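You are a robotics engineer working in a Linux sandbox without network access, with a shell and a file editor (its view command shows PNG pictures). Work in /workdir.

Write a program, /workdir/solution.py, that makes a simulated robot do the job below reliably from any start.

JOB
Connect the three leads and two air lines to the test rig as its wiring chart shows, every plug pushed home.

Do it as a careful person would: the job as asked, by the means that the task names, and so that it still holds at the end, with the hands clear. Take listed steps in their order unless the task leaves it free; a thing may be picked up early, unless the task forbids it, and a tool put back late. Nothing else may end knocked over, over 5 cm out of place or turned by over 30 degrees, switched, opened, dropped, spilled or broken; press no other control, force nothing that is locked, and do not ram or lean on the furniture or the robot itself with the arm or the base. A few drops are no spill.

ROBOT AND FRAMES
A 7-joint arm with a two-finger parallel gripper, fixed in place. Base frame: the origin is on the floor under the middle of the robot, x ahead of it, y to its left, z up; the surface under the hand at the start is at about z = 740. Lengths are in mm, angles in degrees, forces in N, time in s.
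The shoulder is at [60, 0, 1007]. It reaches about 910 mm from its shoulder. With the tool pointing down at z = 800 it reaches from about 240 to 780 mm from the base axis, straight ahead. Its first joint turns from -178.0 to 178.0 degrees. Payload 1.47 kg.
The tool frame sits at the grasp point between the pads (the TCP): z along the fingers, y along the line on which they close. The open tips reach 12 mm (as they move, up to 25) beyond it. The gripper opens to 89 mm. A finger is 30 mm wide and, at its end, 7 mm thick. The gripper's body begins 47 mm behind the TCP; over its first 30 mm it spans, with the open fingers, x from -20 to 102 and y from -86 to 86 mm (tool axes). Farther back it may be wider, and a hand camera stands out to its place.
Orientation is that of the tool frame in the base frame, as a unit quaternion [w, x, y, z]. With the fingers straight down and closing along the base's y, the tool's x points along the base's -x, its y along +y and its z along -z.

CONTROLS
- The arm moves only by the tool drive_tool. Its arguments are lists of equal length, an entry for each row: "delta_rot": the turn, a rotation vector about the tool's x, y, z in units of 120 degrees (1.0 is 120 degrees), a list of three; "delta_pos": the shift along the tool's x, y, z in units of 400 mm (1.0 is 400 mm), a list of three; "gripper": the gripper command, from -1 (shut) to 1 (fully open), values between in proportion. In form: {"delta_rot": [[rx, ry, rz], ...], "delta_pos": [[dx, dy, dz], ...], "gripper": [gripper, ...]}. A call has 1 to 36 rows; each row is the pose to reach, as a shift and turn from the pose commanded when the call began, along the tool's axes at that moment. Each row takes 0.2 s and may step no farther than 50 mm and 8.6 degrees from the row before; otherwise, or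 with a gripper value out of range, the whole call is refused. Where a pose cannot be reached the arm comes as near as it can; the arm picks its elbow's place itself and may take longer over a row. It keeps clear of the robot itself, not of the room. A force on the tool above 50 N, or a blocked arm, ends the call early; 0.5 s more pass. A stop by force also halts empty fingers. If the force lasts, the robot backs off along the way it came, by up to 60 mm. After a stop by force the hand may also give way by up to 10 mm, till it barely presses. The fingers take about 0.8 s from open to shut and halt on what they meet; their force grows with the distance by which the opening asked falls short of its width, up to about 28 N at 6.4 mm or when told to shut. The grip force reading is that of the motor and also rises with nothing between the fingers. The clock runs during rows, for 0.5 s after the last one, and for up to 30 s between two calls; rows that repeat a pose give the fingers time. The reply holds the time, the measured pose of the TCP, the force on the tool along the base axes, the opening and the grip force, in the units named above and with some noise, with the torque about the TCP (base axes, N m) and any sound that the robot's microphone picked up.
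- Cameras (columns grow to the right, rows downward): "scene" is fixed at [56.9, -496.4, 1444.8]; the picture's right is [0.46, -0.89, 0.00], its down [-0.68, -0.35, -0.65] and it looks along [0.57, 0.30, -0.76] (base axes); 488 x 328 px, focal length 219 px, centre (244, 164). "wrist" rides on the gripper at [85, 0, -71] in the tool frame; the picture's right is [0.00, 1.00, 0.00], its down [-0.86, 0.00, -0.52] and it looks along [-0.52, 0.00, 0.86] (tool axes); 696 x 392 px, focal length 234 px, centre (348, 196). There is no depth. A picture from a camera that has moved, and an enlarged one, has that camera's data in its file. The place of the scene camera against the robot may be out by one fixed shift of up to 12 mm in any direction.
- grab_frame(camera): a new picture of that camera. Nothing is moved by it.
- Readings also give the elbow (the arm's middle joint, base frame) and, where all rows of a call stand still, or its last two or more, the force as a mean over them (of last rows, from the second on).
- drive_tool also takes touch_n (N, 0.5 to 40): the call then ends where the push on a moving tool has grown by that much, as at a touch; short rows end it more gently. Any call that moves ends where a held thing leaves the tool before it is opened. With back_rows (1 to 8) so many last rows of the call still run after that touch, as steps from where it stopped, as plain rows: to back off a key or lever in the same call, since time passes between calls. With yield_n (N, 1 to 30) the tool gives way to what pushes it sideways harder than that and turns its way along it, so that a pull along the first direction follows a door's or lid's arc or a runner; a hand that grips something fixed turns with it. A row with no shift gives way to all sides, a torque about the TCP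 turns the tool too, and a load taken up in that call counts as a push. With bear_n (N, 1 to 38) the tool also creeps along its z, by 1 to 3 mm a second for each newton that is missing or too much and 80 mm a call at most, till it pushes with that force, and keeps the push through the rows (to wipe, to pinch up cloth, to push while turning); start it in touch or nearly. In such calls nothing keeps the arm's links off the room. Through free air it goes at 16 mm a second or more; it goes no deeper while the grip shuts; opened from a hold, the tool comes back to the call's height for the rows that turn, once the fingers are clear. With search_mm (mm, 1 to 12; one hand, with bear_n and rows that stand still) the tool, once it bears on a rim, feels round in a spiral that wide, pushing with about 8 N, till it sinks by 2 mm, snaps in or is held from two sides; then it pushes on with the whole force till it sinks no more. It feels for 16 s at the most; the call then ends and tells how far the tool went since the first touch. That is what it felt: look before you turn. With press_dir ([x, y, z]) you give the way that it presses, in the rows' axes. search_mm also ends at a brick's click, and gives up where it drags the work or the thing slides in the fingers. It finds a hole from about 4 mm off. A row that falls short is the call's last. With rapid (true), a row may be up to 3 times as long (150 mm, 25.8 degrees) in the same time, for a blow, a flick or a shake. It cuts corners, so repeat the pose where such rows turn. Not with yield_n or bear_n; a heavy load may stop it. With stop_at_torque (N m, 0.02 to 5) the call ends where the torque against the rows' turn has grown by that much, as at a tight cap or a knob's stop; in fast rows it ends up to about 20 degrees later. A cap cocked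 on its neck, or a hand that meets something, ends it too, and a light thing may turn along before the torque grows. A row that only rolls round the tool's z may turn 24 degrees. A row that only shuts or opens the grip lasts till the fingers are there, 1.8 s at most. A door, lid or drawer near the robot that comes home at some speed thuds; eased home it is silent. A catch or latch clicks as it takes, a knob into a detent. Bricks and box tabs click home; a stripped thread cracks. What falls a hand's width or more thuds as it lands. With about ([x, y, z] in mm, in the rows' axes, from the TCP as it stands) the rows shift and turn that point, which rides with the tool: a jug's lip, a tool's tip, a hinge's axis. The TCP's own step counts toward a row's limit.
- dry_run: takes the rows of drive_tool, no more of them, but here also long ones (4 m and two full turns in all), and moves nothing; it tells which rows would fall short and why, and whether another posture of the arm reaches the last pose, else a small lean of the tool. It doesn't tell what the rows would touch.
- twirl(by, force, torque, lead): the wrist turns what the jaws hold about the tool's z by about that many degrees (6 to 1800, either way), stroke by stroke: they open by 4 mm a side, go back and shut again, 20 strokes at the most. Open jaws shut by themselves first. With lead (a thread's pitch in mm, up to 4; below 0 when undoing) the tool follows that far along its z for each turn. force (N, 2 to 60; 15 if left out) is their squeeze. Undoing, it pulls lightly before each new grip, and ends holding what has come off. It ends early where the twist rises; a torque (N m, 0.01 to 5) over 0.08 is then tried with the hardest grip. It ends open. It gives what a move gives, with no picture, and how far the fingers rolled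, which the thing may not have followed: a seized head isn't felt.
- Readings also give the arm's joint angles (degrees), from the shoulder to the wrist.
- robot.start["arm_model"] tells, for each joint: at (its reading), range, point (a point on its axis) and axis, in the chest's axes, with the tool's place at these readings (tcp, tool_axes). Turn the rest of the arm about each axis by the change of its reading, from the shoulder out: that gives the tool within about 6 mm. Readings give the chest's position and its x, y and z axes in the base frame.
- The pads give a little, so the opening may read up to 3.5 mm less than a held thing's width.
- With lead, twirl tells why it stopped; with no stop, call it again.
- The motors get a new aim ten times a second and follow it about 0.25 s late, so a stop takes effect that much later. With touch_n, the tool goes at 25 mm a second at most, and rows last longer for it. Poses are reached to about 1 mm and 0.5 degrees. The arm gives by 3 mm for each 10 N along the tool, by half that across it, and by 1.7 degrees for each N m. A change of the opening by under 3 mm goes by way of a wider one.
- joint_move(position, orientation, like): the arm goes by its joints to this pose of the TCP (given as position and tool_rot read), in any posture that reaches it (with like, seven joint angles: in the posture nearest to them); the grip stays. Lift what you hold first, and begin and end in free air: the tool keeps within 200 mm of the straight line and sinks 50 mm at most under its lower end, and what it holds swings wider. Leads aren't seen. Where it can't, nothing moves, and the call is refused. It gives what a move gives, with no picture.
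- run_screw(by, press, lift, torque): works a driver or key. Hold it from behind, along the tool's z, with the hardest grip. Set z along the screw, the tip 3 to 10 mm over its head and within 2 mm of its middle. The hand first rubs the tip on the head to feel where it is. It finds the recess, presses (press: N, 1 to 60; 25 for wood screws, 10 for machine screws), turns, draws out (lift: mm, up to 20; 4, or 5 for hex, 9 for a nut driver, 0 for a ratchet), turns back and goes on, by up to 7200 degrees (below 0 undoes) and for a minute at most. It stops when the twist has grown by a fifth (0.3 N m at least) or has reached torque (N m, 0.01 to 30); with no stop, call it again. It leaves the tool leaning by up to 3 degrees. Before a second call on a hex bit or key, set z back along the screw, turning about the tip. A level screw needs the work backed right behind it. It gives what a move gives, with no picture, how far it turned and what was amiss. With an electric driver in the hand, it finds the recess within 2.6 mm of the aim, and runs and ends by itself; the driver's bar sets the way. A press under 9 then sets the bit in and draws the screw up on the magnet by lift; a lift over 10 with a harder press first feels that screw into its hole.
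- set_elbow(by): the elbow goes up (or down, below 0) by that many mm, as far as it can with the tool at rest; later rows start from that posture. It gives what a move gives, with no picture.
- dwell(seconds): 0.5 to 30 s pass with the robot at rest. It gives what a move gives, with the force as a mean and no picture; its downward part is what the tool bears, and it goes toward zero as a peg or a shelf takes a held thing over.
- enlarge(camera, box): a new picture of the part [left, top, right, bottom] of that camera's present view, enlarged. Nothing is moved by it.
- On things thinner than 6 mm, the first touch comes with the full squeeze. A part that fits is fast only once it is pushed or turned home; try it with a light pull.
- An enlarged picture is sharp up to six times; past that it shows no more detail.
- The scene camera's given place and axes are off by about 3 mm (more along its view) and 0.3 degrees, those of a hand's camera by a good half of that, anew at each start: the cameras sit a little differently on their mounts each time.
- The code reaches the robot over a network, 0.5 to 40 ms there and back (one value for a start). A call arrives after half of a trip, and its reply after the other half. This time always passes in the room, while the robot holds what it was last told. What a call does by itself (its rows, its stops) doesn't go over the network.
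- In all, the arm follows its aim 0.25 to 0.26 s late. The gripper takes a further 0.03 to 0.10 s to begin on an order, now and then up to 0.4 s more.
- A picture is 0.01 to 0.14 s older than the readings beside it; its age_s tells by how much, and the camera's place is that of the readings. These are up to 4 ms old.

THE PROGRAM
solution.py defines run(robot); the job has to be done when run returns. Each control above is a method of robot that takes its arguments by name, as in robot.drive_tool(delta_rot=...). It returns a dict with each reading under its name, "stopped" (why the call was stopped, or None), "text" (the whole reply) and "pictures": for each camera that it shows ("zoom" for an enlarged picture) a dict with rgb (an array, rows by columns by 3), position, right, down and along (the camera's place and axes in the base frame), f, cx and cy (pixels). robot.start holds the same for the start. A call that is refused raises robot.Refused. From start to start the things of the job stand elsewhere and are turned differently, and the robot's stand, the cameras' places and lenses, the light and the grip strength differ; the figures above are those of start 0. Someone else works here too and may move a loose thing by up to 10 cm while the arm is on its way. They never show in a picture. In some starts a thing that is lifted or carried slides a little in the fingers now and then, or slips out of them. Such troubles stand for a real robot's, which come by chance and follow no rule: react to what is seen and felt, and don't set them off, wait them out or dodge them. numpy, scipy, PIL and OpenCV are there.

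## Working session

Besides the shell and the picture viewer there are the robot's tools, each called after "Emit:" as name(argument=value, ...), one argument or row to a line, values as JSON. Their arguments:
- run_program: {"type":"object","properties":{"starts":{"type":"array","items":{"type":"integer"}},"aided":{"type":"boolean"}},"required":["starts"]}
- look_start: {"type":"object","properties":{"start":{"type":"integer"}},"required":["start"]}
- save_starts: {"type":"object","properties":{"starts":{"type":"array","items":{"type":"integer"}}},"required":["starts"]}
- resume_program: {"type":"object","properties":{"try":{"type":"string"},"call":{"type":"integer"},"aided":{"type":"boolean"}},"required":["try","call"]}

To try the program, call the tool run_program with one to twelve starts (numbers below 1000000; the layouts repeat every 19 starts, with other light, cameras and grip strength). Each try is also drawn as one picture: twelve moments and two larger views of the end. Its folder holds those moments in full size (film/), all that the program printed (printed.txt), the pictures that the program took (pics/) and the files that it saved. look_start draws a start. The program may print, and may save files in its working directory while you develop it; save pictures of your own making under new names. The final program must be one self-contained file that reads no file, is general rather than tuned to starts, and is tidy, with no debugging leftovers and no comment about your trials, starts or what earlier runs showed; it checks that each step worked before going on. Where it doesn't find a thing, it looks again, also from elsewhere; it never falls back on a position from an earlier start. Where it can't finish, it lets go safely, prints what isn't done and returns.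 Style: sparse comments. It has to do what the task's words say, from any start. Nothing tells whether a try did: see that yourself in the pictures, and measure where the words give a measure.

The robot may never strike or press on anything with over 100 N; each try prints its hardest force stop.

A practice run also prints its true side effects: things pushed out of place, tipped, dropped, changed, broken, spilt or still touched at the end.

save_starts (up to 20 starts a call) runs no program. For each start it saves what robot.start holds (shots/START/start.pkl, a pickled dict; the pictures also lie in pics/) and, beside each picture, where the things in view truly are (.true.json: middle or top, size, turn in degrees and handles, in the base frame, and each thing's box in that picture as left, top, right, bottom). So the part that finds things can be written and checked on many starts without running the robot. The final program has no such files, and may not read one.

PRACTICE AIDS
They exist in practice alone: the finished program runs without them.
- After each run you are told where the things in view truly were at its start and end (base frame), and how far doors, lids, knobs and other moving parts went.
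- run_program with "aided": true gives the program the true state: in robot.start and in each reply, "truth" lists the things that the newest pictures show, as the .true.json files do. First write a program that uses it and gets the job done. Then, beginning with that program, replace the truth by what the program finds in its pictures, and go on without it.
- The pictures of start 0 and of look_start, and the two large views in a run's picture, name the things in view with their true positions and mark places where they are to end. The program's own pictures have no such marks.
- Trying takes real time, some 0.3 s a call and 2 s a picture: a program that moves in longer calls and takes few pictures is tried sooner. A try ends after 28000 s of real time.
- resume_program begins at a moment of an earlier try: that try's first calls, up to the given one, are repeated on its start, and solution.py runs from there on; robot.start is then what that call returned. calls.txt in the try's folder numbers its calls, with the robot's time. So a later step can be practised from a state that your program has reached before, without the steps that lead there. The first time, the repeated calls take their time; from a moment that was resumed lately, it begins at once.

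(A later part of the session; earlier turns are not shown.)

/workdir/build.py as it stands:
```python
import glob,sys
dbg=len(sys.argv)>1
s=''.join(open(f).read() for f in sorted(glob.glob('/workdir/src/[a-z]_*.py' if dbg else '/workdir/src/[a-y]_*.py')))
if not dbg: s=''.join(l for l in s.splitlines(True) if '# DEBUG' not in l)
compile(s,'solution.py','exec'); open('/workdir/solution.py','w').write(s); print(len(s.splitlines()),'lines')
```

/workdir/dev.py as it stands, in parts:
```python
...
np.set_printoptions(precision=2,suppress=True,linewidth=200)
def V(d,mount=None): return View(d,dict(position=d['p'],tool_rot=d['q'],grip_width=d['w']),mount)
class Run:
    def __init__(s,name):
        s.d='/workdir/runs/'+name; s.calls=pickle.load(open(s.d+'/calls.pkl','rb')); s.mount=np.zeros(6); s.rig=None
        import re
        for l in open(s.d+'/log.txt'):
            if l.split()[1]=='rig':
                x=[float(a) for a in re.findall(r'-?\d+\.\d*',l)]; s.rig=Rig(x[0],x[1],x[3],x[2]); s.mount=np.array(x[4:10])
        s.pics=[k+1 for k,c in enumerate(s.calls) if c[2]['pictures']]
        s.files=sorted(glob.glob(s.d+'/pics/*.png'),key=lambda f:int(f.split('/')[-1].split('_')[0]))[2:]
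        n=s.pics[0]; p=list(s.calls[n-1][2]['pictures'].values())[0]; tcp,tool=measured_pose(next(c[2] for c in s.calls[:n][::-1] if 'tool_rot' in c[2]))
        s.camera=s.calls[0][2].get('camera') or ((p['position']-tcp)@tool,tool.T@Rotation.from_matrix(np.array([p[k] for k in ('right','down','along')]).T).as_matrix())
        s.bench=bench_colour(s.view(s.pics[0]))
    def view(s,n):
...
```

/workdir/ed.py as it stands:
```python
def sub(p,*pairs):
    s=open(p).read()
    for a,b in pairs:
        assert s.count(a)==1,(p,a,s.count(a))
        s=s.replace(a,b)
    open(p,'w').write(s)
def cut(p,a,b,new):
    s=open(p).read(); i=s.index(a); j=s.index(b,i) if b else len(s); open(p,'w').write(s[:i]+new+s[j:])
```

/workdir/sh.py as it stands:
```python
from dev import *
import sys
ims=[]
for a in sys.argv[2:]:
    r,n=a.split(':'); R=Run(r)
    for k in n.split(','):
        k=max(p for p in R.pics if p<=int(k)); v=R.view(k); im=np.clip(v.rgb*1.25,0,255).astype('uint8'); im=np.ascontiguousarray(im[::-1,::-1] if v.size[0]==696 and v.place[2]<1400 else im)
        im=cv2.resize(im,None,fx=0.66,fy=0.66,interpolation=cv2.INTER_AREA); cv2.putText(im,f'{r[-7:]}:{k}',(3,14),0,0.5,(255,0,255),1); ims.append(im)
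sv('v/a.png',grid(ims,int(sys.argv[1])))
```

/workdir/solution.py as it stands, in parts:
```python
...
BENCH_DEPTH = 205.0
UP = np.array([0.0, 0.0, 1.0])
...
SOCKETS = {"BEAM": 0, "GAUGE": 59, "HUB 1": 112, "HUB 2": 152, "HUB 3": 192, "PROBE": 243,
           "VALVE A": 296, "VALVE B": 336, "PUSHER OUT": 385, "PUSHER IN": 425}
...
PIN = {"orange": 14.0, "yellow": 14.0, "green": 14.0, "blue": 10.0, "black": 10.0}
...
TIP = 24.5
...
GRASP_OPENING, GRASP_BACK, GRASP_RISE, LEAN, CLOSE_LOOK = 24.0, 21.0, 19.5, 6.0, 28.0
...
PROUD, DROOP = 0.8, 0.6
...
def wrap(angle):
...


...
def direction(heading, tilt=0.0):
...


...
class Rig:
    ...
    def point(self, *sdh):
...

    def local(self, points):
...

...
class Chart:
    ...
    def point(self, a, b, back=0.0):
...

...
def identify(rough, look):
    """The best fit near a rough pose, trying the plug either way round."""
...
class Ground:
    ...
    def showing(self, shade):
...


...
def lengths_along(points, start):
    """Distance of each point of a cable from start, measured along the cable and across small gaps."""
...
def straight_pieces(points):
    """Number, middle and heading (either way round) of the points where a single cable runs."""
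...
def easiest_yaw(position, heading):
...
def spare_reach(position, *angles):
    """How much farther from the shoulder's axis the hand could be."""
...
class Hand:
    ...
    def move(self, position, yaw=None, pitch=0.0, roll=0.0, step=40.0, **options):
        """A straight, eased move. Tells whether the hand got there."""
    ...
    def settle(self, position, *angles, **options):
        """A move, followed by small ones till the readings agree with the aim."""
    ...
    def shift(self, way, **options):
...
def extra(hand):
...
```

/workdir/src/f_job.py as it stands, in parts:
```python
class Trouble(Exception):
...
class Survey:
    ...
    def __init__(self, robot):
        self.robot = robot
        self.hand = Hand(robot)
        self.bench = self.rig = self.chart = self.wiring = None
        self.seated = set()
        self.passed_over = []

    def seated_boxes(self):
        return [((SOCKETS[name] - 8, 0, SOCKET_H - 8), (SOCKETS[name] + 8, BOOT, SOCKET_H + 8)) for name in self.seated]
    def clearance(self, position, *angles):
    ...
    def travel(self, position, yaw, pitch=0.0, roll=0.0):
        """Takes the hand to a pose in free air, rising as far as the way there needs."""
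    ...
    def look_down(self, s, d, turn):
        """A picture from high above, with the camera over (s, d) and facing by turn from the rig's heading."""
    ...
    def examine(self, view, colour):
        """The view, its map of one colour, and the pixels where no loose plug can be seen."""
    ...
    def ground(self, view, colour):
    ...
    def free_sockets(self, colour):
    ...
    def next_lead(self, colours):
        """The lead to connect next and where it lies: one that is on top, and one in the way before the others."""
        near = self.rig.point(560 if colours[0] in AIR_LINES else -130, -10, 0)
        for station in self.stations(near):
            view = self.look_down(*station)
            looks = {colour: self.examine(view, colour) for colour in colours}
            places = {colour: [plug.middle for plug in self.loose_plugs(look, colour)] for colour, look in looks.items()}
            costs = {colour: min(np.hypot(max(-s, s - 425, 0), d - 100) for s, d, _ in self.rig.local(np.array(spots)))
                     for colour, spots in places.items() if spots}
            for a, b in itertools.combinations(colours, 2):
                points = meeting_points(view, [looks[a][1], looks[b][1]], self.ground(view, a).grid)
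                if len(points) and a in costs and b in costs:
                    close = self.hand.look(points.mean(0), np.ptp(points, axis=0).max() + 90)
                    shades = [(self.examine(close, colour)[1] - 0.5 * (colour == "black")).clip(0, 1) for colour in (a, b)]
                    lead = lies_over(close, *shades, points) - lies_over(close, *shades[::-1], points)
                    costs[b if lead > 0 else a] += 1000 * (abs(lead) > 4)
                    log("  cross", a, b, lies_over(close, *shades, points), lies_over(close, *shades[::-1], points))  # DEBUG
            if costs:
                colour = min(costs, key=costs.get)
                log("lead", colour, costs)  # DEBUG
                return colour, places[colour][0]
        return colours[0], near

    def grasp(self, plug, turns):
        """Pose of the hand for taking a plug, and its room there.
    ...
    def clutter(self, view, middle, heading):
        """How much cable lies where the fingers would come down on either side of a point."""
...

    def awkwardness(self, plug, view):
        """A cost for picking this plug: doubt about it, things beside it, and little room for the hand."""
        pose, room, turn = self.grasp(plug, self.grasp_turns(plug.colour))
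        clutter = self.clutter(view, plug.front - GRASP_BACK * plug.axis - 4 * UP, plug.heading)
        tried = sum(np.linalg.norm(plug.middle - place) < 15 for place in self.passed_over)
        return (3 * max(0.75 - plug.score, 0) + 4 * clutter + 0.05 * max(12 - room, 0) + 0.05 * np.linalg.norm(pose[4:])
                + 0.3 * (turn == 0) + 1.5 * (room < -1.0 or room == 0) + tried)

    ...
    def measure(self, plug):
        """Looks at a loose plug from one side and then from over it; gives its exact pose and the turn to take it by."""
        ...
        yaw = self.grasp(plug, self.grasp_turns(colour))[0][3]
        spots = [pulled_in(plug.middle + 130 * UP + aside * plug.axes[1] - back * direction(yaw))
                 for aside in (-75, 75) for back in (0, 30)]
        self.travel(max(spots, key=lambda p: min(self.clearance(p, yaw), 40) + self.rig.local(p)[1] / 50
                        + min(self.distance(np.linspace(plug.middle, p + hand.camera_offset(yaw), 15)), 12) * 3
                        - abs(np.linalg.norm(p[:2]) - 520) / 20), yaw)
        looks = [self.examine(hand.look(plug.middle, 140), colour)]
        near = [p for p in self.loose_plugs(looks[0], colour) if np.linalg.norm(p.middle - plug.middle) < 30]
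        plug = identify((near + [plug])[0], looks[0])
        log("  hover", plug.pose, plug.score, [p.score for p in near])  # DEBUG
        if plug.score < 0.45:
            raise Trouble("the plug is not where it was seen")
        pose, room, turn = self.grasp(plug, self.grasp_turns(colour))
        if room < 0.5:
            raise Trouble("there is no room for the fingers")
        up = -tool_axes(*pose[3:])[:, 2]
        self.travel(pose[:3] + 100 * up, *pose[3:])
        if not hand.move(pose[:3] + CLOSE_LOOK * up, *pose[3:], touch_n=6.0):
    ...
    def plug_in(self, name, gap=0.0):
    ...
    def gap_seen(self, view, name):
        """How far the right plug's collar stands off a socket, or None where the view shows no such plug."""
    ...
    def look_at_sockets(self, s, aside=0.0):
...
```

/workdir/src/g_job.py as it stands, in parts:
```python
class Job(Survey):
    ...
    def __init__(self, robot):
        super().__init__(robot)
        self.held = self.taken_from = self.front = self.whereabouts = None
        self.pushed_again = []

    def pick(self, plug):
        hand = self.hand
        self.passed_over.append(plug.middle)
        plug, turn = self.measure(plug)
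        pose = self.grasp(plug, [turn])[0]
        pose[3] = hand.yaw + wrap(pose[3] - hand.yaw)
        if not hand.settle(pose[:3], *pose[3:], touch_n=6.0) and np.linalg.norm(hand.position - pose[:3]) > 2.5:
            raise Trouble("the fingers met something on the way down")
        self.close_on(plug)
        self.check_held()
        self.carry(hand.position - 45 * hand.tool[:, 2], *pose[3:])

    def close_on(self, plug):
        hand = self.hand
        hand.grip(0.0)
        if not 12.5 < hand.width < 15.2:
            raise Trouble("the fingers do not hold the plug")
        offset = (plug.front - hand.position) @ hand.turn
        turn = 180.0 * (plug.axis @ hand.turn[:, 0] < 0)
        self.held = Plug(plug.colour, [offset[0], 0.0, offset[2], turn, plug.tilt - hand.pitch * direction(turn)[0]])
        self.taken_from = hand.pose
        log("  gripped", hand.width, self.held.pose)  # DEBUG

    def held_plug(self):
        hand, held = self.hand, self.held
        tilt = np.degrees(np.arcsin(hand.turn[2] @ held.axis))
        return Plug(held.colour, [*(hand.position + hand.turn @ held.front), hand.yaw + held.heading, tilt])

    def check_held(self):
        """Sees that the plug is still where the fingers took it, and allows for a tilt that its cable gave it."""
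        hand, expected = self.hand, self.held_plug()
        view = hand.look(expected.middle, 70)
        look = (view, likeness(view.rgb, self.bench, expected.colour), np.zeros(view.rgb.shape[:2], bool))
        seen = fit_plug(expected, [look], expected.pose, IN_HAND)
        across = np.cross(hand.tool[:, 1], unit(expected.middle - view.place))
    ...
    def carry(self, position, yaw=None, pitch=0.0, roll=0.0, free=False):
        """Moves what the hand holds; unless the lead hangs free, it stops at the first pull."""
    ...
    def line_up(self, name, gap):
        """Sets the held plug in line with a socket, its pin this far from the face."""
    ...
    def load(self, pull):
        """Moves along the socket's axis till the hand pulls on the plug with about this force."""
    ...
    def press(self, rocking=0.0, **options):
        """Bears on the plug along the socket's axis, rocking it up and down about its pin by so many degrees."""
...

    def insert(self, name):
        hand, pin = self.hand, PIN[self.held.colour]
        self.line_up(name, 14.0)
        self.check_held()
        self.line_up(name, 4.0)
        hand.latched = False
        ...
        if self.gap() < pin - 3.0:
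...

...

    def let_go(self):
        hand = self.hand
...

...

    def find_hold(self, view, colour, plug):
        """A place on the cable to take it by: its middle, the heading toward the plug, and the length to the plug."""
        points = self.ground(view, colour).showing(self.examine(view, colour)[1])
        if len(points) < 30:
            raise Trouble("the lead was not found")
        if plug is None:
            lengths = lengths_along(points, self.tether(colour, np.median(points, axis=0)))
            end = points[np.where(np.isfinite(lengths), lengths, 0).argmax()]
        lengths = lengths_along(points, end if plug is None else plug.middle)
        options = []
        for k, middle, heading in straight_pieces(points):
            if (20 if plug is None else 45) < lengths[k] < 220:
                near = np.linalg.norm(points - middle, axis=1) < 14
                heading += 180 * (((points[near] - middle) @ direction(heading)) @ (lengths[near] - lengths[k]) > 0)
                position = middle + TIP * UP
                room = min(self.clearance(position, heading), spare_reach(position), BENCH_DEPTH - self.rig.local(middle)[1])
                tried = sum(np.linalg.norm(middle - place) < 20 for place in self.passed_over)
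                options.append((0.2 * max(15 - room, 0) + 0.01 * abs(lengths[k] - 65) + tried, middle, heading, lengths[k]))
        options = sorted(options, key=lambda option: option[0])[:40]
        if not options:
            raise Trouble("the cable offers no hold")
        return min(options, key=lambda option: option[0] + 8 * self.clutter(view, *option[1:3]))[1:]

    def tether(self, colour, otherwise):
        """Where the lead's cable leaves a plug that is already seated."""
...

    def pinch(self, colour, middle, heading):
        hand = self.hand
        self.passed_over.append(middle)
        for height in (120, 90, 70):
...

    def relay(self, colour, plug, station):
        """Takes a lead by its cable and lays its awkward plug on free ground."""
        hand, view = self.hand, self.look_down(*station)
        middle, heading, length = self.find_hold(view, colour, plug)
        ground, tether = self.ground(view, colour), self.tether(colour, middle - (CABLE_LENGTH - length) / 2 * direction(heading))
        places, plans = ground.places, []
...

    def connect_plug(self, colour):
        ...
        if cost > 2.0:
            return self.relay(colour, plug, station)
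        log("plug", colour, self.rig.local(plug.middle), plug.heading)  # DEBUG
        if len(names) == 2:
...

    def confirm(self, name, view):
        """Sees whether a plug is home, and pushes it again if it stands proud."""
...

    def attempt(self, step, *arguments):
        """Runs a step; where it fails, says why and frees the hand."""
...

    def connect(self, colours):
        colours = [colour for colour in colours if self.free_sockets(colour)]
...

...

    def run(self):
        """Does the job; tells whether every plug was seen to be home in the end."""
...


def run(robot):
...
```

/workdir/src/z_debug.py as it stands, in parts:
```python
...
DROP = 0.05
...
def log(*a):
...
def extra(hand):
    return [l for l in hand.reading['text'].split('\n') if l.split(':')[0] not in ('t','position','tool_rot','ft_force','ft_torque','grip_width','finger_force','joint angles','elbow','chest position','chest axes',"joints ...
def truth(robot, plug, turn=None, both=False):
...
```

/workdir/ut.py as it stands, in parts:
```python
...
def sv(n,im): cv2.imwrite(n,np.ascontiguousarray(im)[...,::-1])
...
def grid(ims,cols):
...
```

View /workdir/v/a.png

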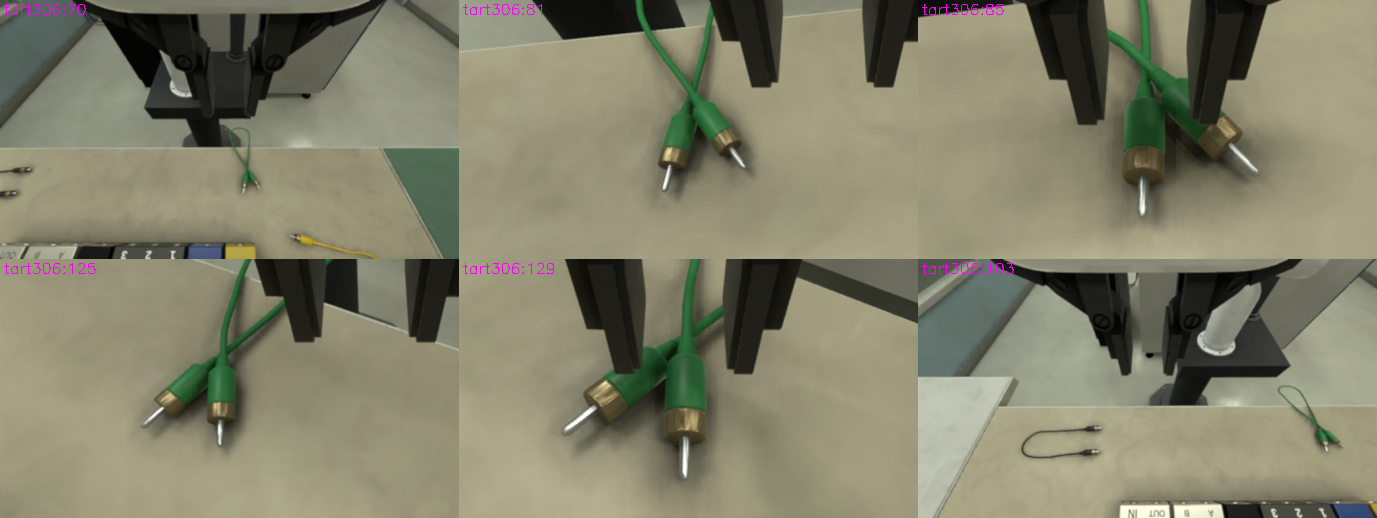

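```bash
cd /workdir && python - <<'EOF'
from dev import *
import re
ims=[]
for d in sorted(glob.glob('runs/016_*')):
    if '306' in d: continue
    R=Run(d[5:]); L=open(d+'/log.txt').read().split('\n')
    for i,l in enumerate(L):
        if 'TROUBLE the fingers met' in l:
            n=int(l.split()[0]); c=R.calls[n-1][2]; print(d[-3:],n,c['position'],c['ft_force'],L[i-1][:110])
            k=max(p for p in R.pics if p<=n); v=R.view(k); im=np.clip(v.rgb*1.25,0,255).astype('uint8')[::-1,::-1][:,130:-130]
            im=cv2.resize(im,None,fx=0.62,fy=0.62,interpolation=cv2.INTER_AREA); cv2.putText(im,f'{d[-3:]}:{k} z{c["position"][2]}',(3,14),0,0.5,(255,0,255),1); ims.append(im)
R=Run('016_start310')
for k in (391,424):
    k=max(p for p in R.pics if p<=k); v=R.view(k); im=np.clip(v.rgb*1.25,0,255).astype('uint8')[::-1,::-1][:,130:-130]
    im=cv2.resize(im,None,fx=0.62,fy=0.62,interpolation=cv2.INTER_AREA); cv2.putText(im,f'310:{k}',(3,14),0,0.5,(255,0,255),1); ims.append(im)
sv('v/a.png',grid(ims,5))
EOF
```

```text
313 259 [552.7, 307.7, 776.8] [-0.4, 0.5, 1.5] 258   close [572.9 301.9 747.3 -16.1  -3.2] 0.97 (TRUE [-0.4 -0.2  0. ] 0.06 87) [0. 0.] 40.70 180
313 274 [554.2, 306.8, 777.0] [1.0, -0.6, 0.5] 273   close [573.  301.4 747.5 -16.3  -4. ] 0.98 (TRUE [-0.5  0.2 -0.3] -0.66 86) [0. 0.] 39.98 180
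313 289 [554.1, 307.8, 777.1] [-0.4, -0.5, 1.7] 288   close [572.7 301.5 747.5 -16.5  -2.9] 0.94 (TRUE [-0.2  0.1 -0.1] -0.46 86) [0. 0.] 39.60 180
315 79 [391.7, 203.3, 779.0] [-0.1, 0.2, 0.4]  78   close [ 384.   183.3  747.3 -111.6   -4.1] 0.87 (TRUE [-0.4  0.6 -0.2] -176.38 84) [0. 0.] 38.26 180
315 95 [383.9, 224.4, 775.5] [0.1, 0.5, 0.8]  94   close [ 362.9  219.2  747.6 -170.1   -0.3] 0.96 (TRUE [ 0.2 -0.3 -0.6] -179.86 90) [0. 0.] 57.21 180
315 111 [395.4, 195.3, 777.8] [-1.8, -1.0, 1.5] 110   close [ 386.5  177.5  747.7 -114.    -2.6] 0.95 (TRUE [ 0.6  0.5 -1.3] -177.98 87) [0. 0.] 31.38 180
315 130 [394.6, 198.7, 779.0] [-1.5, -0.3, 0.5] 129   close [ 387.7  178.6  746.6 -112.9   -3.8] 0.96 (TRUE [-0.3  0.4  0.6] -177.11 87) [0. 0.] 32.25 180
315 196 [351.6, 170.0, 775.4] [0.2, -1.2, 1.4] 195   close [356.7 189.8 747.2  74.7  -0.1] 0.96 (TRUE [-0.5 -0.2 -0.2] 0.26 90) [0. 0.] 58.41 180
317 319 [406.3, -172.4, 773.2] [0.1, 1.1, 0.3] 318   close [ 409.5 -151.1  747.2   72.6   -2. ] 0.53 (TRUE [ 4.1 -2.5 -0.6] -4.65 88) [0. 0.] 48.51 180
317 440 [422.5, -387.9, 778.3] [0.2, 1.0, 1.0] 439   close [ 421.9 -409.   746.5  -91.2   -2.1] 0.97 (TRUE [-0.2  0.1  1. ] 0.24 87) [0. 0.] 85.71 180
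317 455 [423.3, -387.6, 777.7] [-0.7, 1.2, 1.3] 454   close [ 422.3 -409.5  747.1  -93.5   -2.3] 0.98 (TRUE [-0.2  0.5  0.3] 0.46 87) [0. 0.] 83.38 180
317 470 [424.2, -387.7, 777.5] [-0.6, 0.6, 0.0] 469   close [ 422.3 -408.9  746.6  -93.6   -3.1] 0.97 (TRUE [-0.1 -0.   0.6] 0.58 87) [0. 0.] 83.29 180
317 485 [423.3, -388.4, 778.0] [-0.3, -0.1, 1.2] 484   close [ 422.3 -409.   746.4  -93.5   -3. ] 0.98 (TRUE [-0.2  0.   0.9] 0.50 87) [0. 0.] 83.58 180
```

View /workdir/v/a.png

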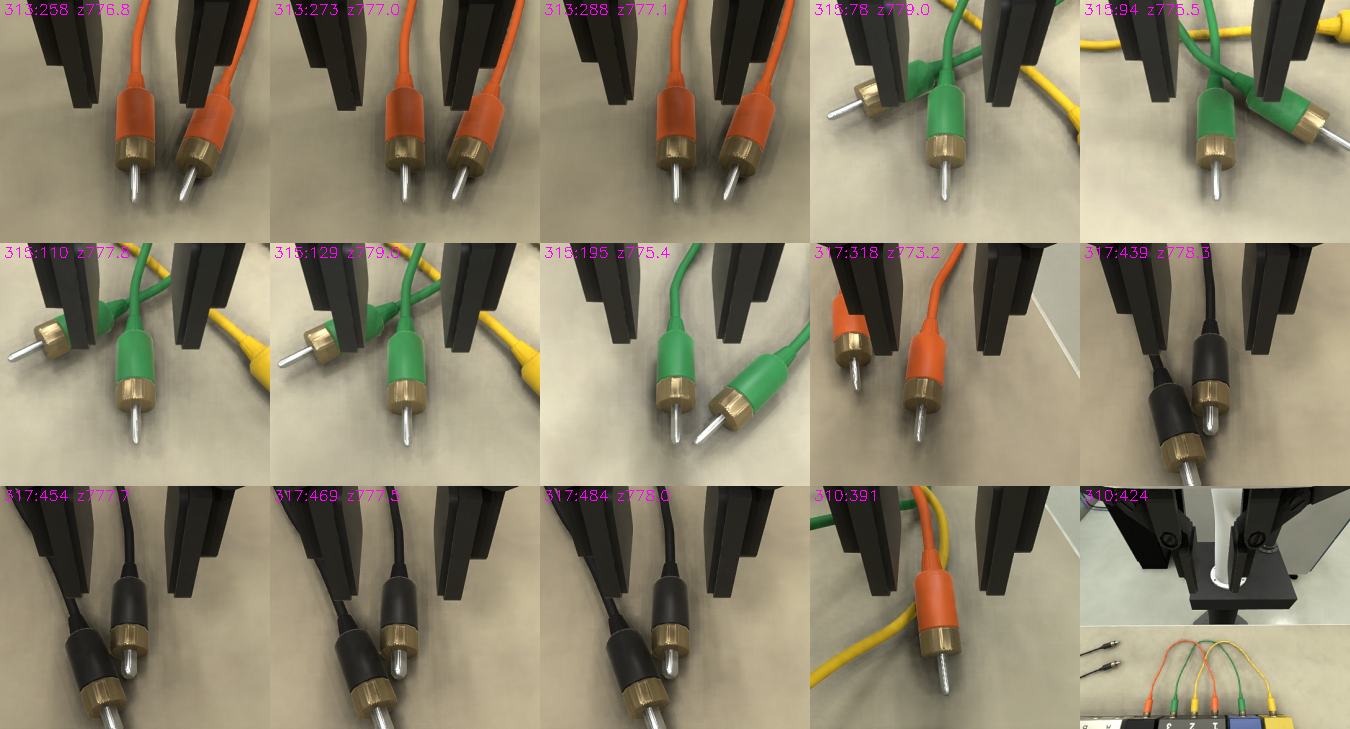

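```bash
cd /workdir && awk '$1>=390 && $1<=425' runs/016_start310/log.txt | cut -c1-200; python - <<'EOF'
from dev import *
R=Run('016_start310')
for k in range(398,425):
    c=R.calls[k-1]; print(k,c[0],c[2].get('position'),c[2].get('ft_force'),c[2].get('grip_width'),str(c[2]['stopped'])[:30],c[2].get('heard'),c[1].get('touch_n'))
for n in (413,422,424,450,580,611):
    v=R.view(max(p for p in R.pics if p<=n)); T=v.truth; T=T['things'] if isinstance(T,dict) else T
    print(n,[(t['centre'],t['yaw'],t['tilt']) for t in T if t['name']=='orange plug'])
EOF
python sh.py 3 016_start310:413,422,450,463,580,611
```

```text
391   close [323.1  38.5 749.   78.  -14.4] 1.00 (TRUE [-0.7 -1.1 -2. ] 5.98 72) [0. 0.] 45.81 180
396   gripped 14.10 [-19.9   0.  -25.8 180.  -14.3]
398   held -0.03 [ 0.5 -0.  -0.8] [ 0.1 -1.5] 0.91 (TRUE [ 1.   0.5 -2. ] 5.34 72) 14.10
407   held 0.28 [-0.   1.1 -1. ] [-0.3 -3.2] 0.86 (TRUE [ 0.9  1.3 -1.7] 1.12 87) 14.10
412   push 10.75 [ 0.2 -0.5  0.3] (stopped in row 4: the force on the tool changed by as much as was asked; the commanded pose now lies on the row's line, as far along as the tool got)
413   press 0.00 () 1.43 [-10.9   0.6   4.7] (mean force: [-10.89, 0.6, 4.74])
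414 TROUBLE the plug met something before the socket 14.10 (stopped in row 1: the force on the tool changed by as much as was asked; the commanded pose now lies on the row's line, as far along as the 
422   option orange [112.9  20.6   6.6] 0.00 0.91 2.73 0
424 relay orange [122.8  84.5   2. ] 25.96 67.13 [240.  82.   2.] 150
398 enlarge None None None None None None
399 drive_tool [318.4, 18.0, 819.5] [0.4, 0.9, 1.0] 14.1 None None 5.0
400 drive_tool [317.6, 18.3, 855.2] [-0.3, 0.0, -0.3] 14.1 None None 5.0
401 drive_tool [383.5, -50.5, 855.8] [0.1, 0.4, 0.6] 14.1 None None 5.0
402 drive_tool [404.8, -51.1, 796.7] [-0.1, 0.2, -0.5] 14.1 None None 8.0
403 drive_tool [404.0, -51.8, 796.8] [0.8, -0.1, -0.4] 14.1 None None 8.0
404 drive_tool [403.4, -50.6, 798.0] [1.2, -0.9, -0.8] 14.1 None None 8.0
405 drive_tool [403.7, -50.7, 796.9] [-0.2, 1.0, -0.2] 14.1 None None 8.0
406 dwell [403.8, -51.5, 796.8] [-0.2, -0.6, -0.2] 14.1 None None None
407 enlarge None None None None None None
408 drive_tool [411.9, -51.0, 796.7] [-0.2, -0.1, -0.1] 14.1 None None 8.0
409 drive_tool [413.5, -51.3, 796.5] [-0.4, 0.7, -0.1] 14.1 None None 8.0
410 drive_tool [412.1, -50.5, 796.3] [0.1, 0.1, -0.2] 14.1 None None 8.0
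411 drive_tool [413.3, -50.9, 796.5] [-0.6, 0.2, -1.0] 14.1 None None 8.0
412 drive_tool [419.9, -51.4, 796.7] [0.2, -0.5, 0.3] 14.1 stopped in row 4: the force on None 7.0
413 drive_tool [429.5, -51.4, 795.6] [-12.5, 0.7, 6.4] 14.1 None None None
414 drive_tool [429.2, -50.9, 798.1] [-0.8, 1.0, -0.9] 14.1 stopped in row 1: the force on None 8.0
415 drive_tool [429.0, -50.9, 798.5] [-2.0, 1.3, 1.5] 14.1 stopped in row 1: the force on None 7.0
416 drive_tool [429.1, -51.7, 798.9] [-0.5, 0.4, -0.4] 14.1 stopped in row 3: the force on None 7.0
417 drive_tool [429.1, -51.9, 798.8] [-0.3, 0.3, 0.0] 14.1 stopped in row 3: the force on None 3.0
418 drive_tool [429.2, -51.9, 798.9] [0.1, 0.9, -0.4] 23.5 None None None
419 drive_tool [429.1, -51.9, 798.8] [0.5, 0.0, -1.4] 23.5 None None None
420 drive_tool [429.4, -51.2, 874.7] [-0.4, -0.3, 0.3] 23.5 None None 5.0
421 drive_tool [341.4, -52.0, 1054.3] [0.2, 0.4, -0.1] 23.5 None None None
422 grab_frame None None None None None None
423 drive_tool [341.6, -52.0, 1054.3] [0.1, -0.6, -0.1] 23.5 None None None
424 grab_frame None None None None None None
413 [([446.0, -182.0, 776.0], -90.0, 91), ([417.0, -52.0, 775.0], -89.0, 87)]
422 [([446.0, -182.0, 776.0], -90.0, 91), ([443.0, -51.0, 776.0], -89.0, 89)]
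424 [([446.0, -182.0, 776.0], -90.0, 91), ([443.0, -51.0, 776.0], -89.0, 89)]
450 [([446.0, -182.0, 776.0], -90.0, 90), ([443.0, -51.0, 775.0], -90.0, 91)]
580 [([446.0, -182.0, 776.0], -90.0, 90), ([432.0, -51.0, 749.0], -92.0, 81)]
611 [([446.0, -182.0, 776.0], -90.0, 90), ([342.0, -213.0, 749.0], -44.0, 81)]
```

View /workdir/v/a.png

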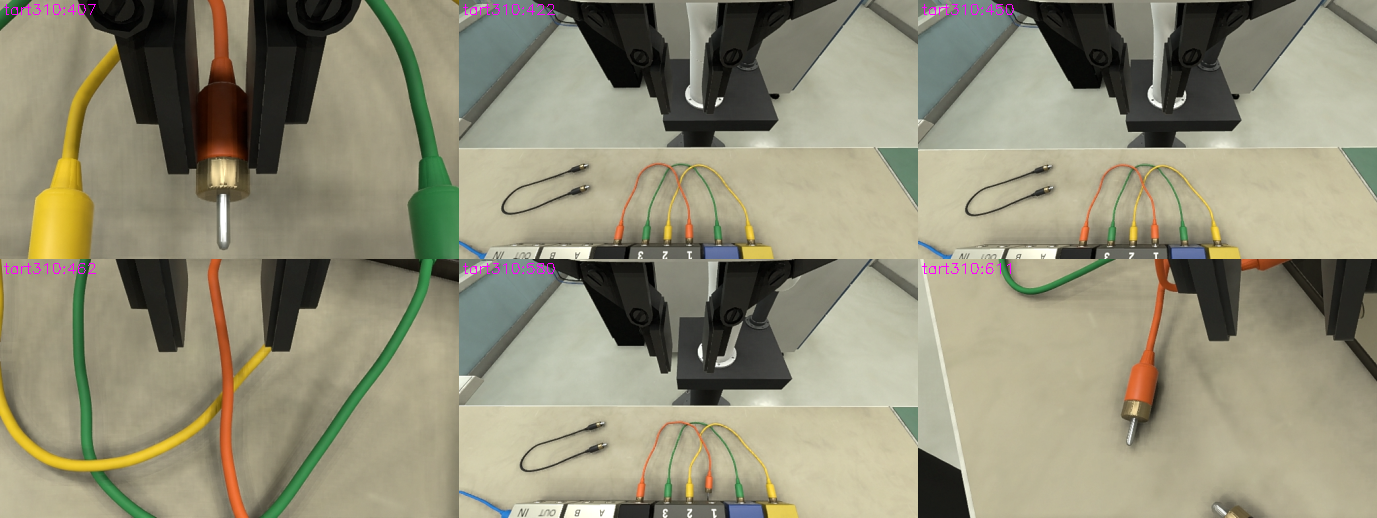

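```bash
cd /workdir && python - <<'EOF'
from ed import *
sub('src/f_job.py',
('''        tried = sum(np.linalg.norm(plug.middle - place) < 15 for place in self.passed_over)
''',''),
('''1.5 * (room < -1.0 or room == 0) + tried)''','''1.5 * (room < -1.0 or room == 0) + self.tries_at(plug.middle))'''),
('''    def awkwardness(self''','''    def tries_at(self, point):
        return sum(np.linalg.norm(point - place) < 25 for place in self.tried)

    def awkwardness(self'''),
('self.passed_over = []','self.tried = []'),
('''        plug = identify((near + [plug])[0], looks[0])
''','''        plug = identify(min(near, key=lambda p: np.linalg.norm(p.middle - plug.middle) - 40 * p.score, default=plug), looks[0])
'''))
cut('src/g_job.py','    def pick(self','    def close_on','''    def pick(self, plug):
        hand = self.hand
        self.tried.append(plug.middle)
        plug, turn = self.measure(plug)
        pose = self.grasp(plug, [turn])[0]
        pose[3] = hand.yaw + wrap(pose[3] - hand.yaw)
        if not self.come_down(pose[:3], pose[3:]):
            self.slide_in(plug, pose[:3], pose[3:])
        self.close_on(plug)
        self.check_held()
        self.carry(hand.position - 45 * hand.tool[:, 2], *pose[3:])

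    def come_down(self, position, angles):
        """Lowers the open fingers to a place, or onto a cable that lies there; fails where they meet more."""
        hand = self.hand
        if hand.settle(position, *angles, touch_n=6.0):
            return True
        return np.linalg.norm(hand.position - position) < 4.2 and hand.shift(0.5 * UP)

    def slide_in(self, plug, position, angles):
        """Comes down beyond one end of a crowded plug and slides the fingers along it, past its neighbour."""
        hand, over = self.hand, CLOSE_LOOK * UP
        for offset in np.array([42, -38, 60, -60]) * (1 if self.tries_at(plug.middle) % 2 else -1):
            start = position + offset * direction(plug.heading)
            if min(self.clearance(start, *angles), spare_reach(start, *angles) + 2) > 2:
                hand.move(np.array([*hand.position[:2], position[2]]) + over, *angles)
                hand.move(start + over, *angles, touch_n=6.0)
                if self.come_down(start, angles):
                    log("  slide in", offset, hand.position - start)  # DEBUG
                    if hand.settle(np.array([*position[:2], hand.position[2]]), *angles, touch_n=6.0):
                        return
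        raise Trouble("the fingers cannot get down beside the plug")

''')
cut('src/g_job.py','    def insert(self','    def let_go','''    def withdraw(self):
        self.hand.shift(-max(PIN[self.held.colour] + 4 - self.gap(), 4) * self.rig.inward)

    def insert(self, name):
        hand, pin = self.hand, PIN[self.held.colour]
        self.line_up(name, 14.0)
        self.check_held()
        self.line_up(name, 4.0)
        hand.latched, self.unchecked = False, name
        hand.shift((pin + 14) * self.rig.inward, touch_n=7.0)
        log("  push", self.gap(), hand.force, extra(hand))  # DEBUG
        if self.gap() < pin - 3.0:
            self.press()
        if not hand.latched and self.gap() > pin - 6.0:
            self.withdraw()
            self.line_up(name, 4.0)
            self.press(search_mm=5.0)
            self.press()
        self.finish_push()

    def finish_push(self):
        """Rocks a plug that sticks, tries it with a light pull if no snap was heard, and lets go."""
        hand = self.hand
        for rocking in (5.0, 7.0):
            if not hand.latched and -3.0 < self.gap() < PIN[self.held.colour] - 1:
                self.press(rocking)
        if not hand.latched:
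            if self.load(2.5) < 1.2 or self.gap() > 3.0:
                log("  pull", self.gap(), hand.force)  # DEBUG
                self.withdraw()
                raise Trouble("the plug did not go home")
            self.press()
        self.load(-1.5)
        self.let_go()

''')
cut('src/g_job.py','    def find_hold','    def tether','''    def find_hold(self, view, colour, plug):
        """The best place to take a cable by: its cost, its middle, the heading toward the plug and the length to it."""
        points = self.ground(view, colour).showing(self.examine(view, colour)[1])
        if len(points) < 30:
            return (np.inf,)
        if plug is None:
            lengths = lengths_along(points, self.tether(colour, np.median(points, axis=0)))
            end = points[np.where(np.isfinite(lengths), lengths, 0).argmax()]
        lengths = lengths_along(points, end if plug is None else plug.middle)
        options = []
        for k, middle, heading in straight_pieces(points):
            if (20 if plug is None else 45) < lengths[k] < 220:
                near = np.linalg.norm(points - middle, axis=1) < 14
                heading += 180 * (((points[near] - middle) @ direction(heading)) @ (lengths[near] - lengths[k]) > 0)
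                position = middle + TIP * UP
                room = min(self.clearance(position, heading), spare_reach(position), BENCH_DEPTH - self.rig.local(middle)[1])
                cost = 0.2 * max(15 - room, 0) + 0.01 * abs(lengths[k] - 65) + self.tries_at(middle)
                options.append((cost, middle, heading, lengths[k]))
        options = sorted(options, key=lambda option: option[0])[:40]
        options = [(cost + 8 * self.clutter(view, *hold[:2]), *hold) for cost, *hold in options]
        return min(options, key=lambda option: option[0], default=(np.inf,))

''')
sub('src/g_job.py',
('self.held = self.taken_from = self.front = self.whereabouts = None','self.held = self.taken_from = self.front = self.whereabouts = self.unchecked = None'),
('self.passed_over.append(middle)','self.tried.append(middle)'),
('''    def relay(self, colour, plug, station):
        """Takes a lead by its cable and lays its awkward plug on free ground."""
        hand, view = self.hand, self.look_down(*station)
        middle, heading, length = self.find_hold(view, colour, plug)
''','''    def relay(self, colour, view, middle, heading, length):
        """Takes a lead by its cable and lays its awkward plug on free ground."""
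        hand = self.hand
'''),
('''            return self.relay(colour, plug, station)
''','''            view = self.look_down(*station)
            hold = self.find_hold(view, colour, plug)
            log("  hold", cost, hold)  # DEBUG
            if hold[0] + 1.0 < cost:
                return self.relay(colour, view, *hold[1:])
            if plug is None:
                raise Trouble("the lead was not found")
'''),
('''        self.passed_over = []
        self.confirm(name, self.look_at_sockets(SOCKETS[name]))
''','''        self.tried = []
'''))
cut('src/g_job.py','    def confirm(self','    def attempt','''    def confirm(self, name, view=None):
        """Sees whether a plug is home, and pushes it again if it stands proud."""
        self.unchecked = None
        gap = view and self.gap_seen(view, name)
        for aside in (0, 60, -60):
            if gap is None:
                gap = self.gap_seen(self.look_at_sockets(SOCKETS[name], aside), name)
        if gap is not None and gap <= PROUD * min(1 + self.pushed_again.count(name), 2.5):
            self.seated.add(name)
            return True
        self.seated.discard(name)
        self.whereabouts = self.rig.point(SOCKETS[name], 100, 0)
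        if gap is not None:
            self.push_again(name, gap)
        return False

    def push_again(self, name, gap):
        plug = self.plug_in(name, gap)
        position = plug.front - GRASP_BACK * plug.axis + GRASP_RISE * UP
        self.pushed_again.append(name)
        self.travel(position + 80 * UP, easiest_yaw(position, plug.heading + 180))
        if not self.hand.settle(position, self.hand.yaw, touch_n=6.0):
            raise Trouble("the fingers met something on the way down")
        self.close_on(plug)
        self.hand.latched, self.unchecked = gap < 2.0, name
        self.press()
        self.finish_push()

''')
cut('src/g_job.py','    def connect(self, colours)','    def run(self)','''    def check_last_plug(self):
        for _ in range(4):
            if self.unchecked:
                self.attempt(self.confirm, self.unchecked)

    def connect(self, colours):
        colours = [colour for colour in colours if self.free_sockets(colour)]
        while colours:
            colour, self.whereabouts = self.attempt(self.next_lead, colours) or (colours[0], self.hand.position)
            colours.remove(colour)
            for _ in range(12):
                if self.free_sockets(colour):
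                    self.attempt(self.connect_plug, colour)
                    self.check_last_plug()

    def all_home(self):
        """Looks along the row of sockets; tells whether every plug was seen to be home."""
        home = []
        for names in np.array_split(list(SOCKETS), 4):
            view = self.look_at_sockets(np.mean([SOCKETS[name] for name in names]))
            for name in names:
                home.append(self.attempt(self.confirm, name, view))
                self.check_last_plug()
        return all(home)

''')
EOF
grep -n "passed_over" src/*.py; python build.py dbg; sed -n '/def connect_plug/,/def confirm/p' solution.py
```

```text
1501 lines
    def connect_plug(self, colour):
        """Seats one more plug of a lead, or makes that easier."""
        names = self.free_sockets(colour)
        if len(names) == 2:
            self.front = self.look_down(np.mean([SOCKETS[name] for name in names]), 30, 180)
        cost, plug, side, station = self.choose_plug(colour, self.whereabouts)
        if cost > 2.0:
            view = self.look_down(*station)
            hold = self.find_hold(view, colour, plug)
            log("  hold", cost, hold)  # DEBUG
            if hold[0] + 1.0 < cost:
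                return self.relay(colour, view, *hold[1:])
            if plug is None:
                raise Trouble("the lead was not found")
        log("plug", colour, self.rig.local(plug.middle), plug.heading)  # DEBUG
        if len(names) == 2:
            name, landing = self.plan_lead(colour, side)
            self.pick(plug)
            self.bring_lead(name, landing)
        else:
            name = names[0]
            self.pick(plug)
            self.bring_plug(name)
        self.insert(name)
        self.tried = []

    def confirm(self, name, view=None):
```

```bash
cd /workdir && python - <<'EOF'
from ed import *
sub('src/g_job.py',
('''        self.load(-1.5)
        self.let_go()
''','''        self.load(-1.5)
        self.seated.add(self.unchecked)
        self.let_go()
'''),
('''        if gap is not None and gap <= PROUD * min(1 + self.pushed_again.count(name), 2.5):
            self.seated.add(name)
            return True
        self.seated.discard(name)
        self.whereabouts = self.rig.point(SOCKETS[name], 100, 0)
        if gap is not None:
            self.push_again(name, gap)
        return False
''','''        if gap is None:
            self.seated.discard(name)
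            self.whereabouts = self.rig.point(SOCKETS[name], 100, 0)
            return False
        self.seated.add(name)
        home = gap <= PROUD * min(1 + self.pushed_again.count(name), 2.5)
        if not home:
            self.push_again(name, gap)
        return home
'''),
('''        self.close_on(plug)
        self.hand.latched''','''        self.seated.discard(name)
        self.close_on(plug)
        self.hand.latched'''))
EOF
python build.py dbg
```

```text
1504 lines
```

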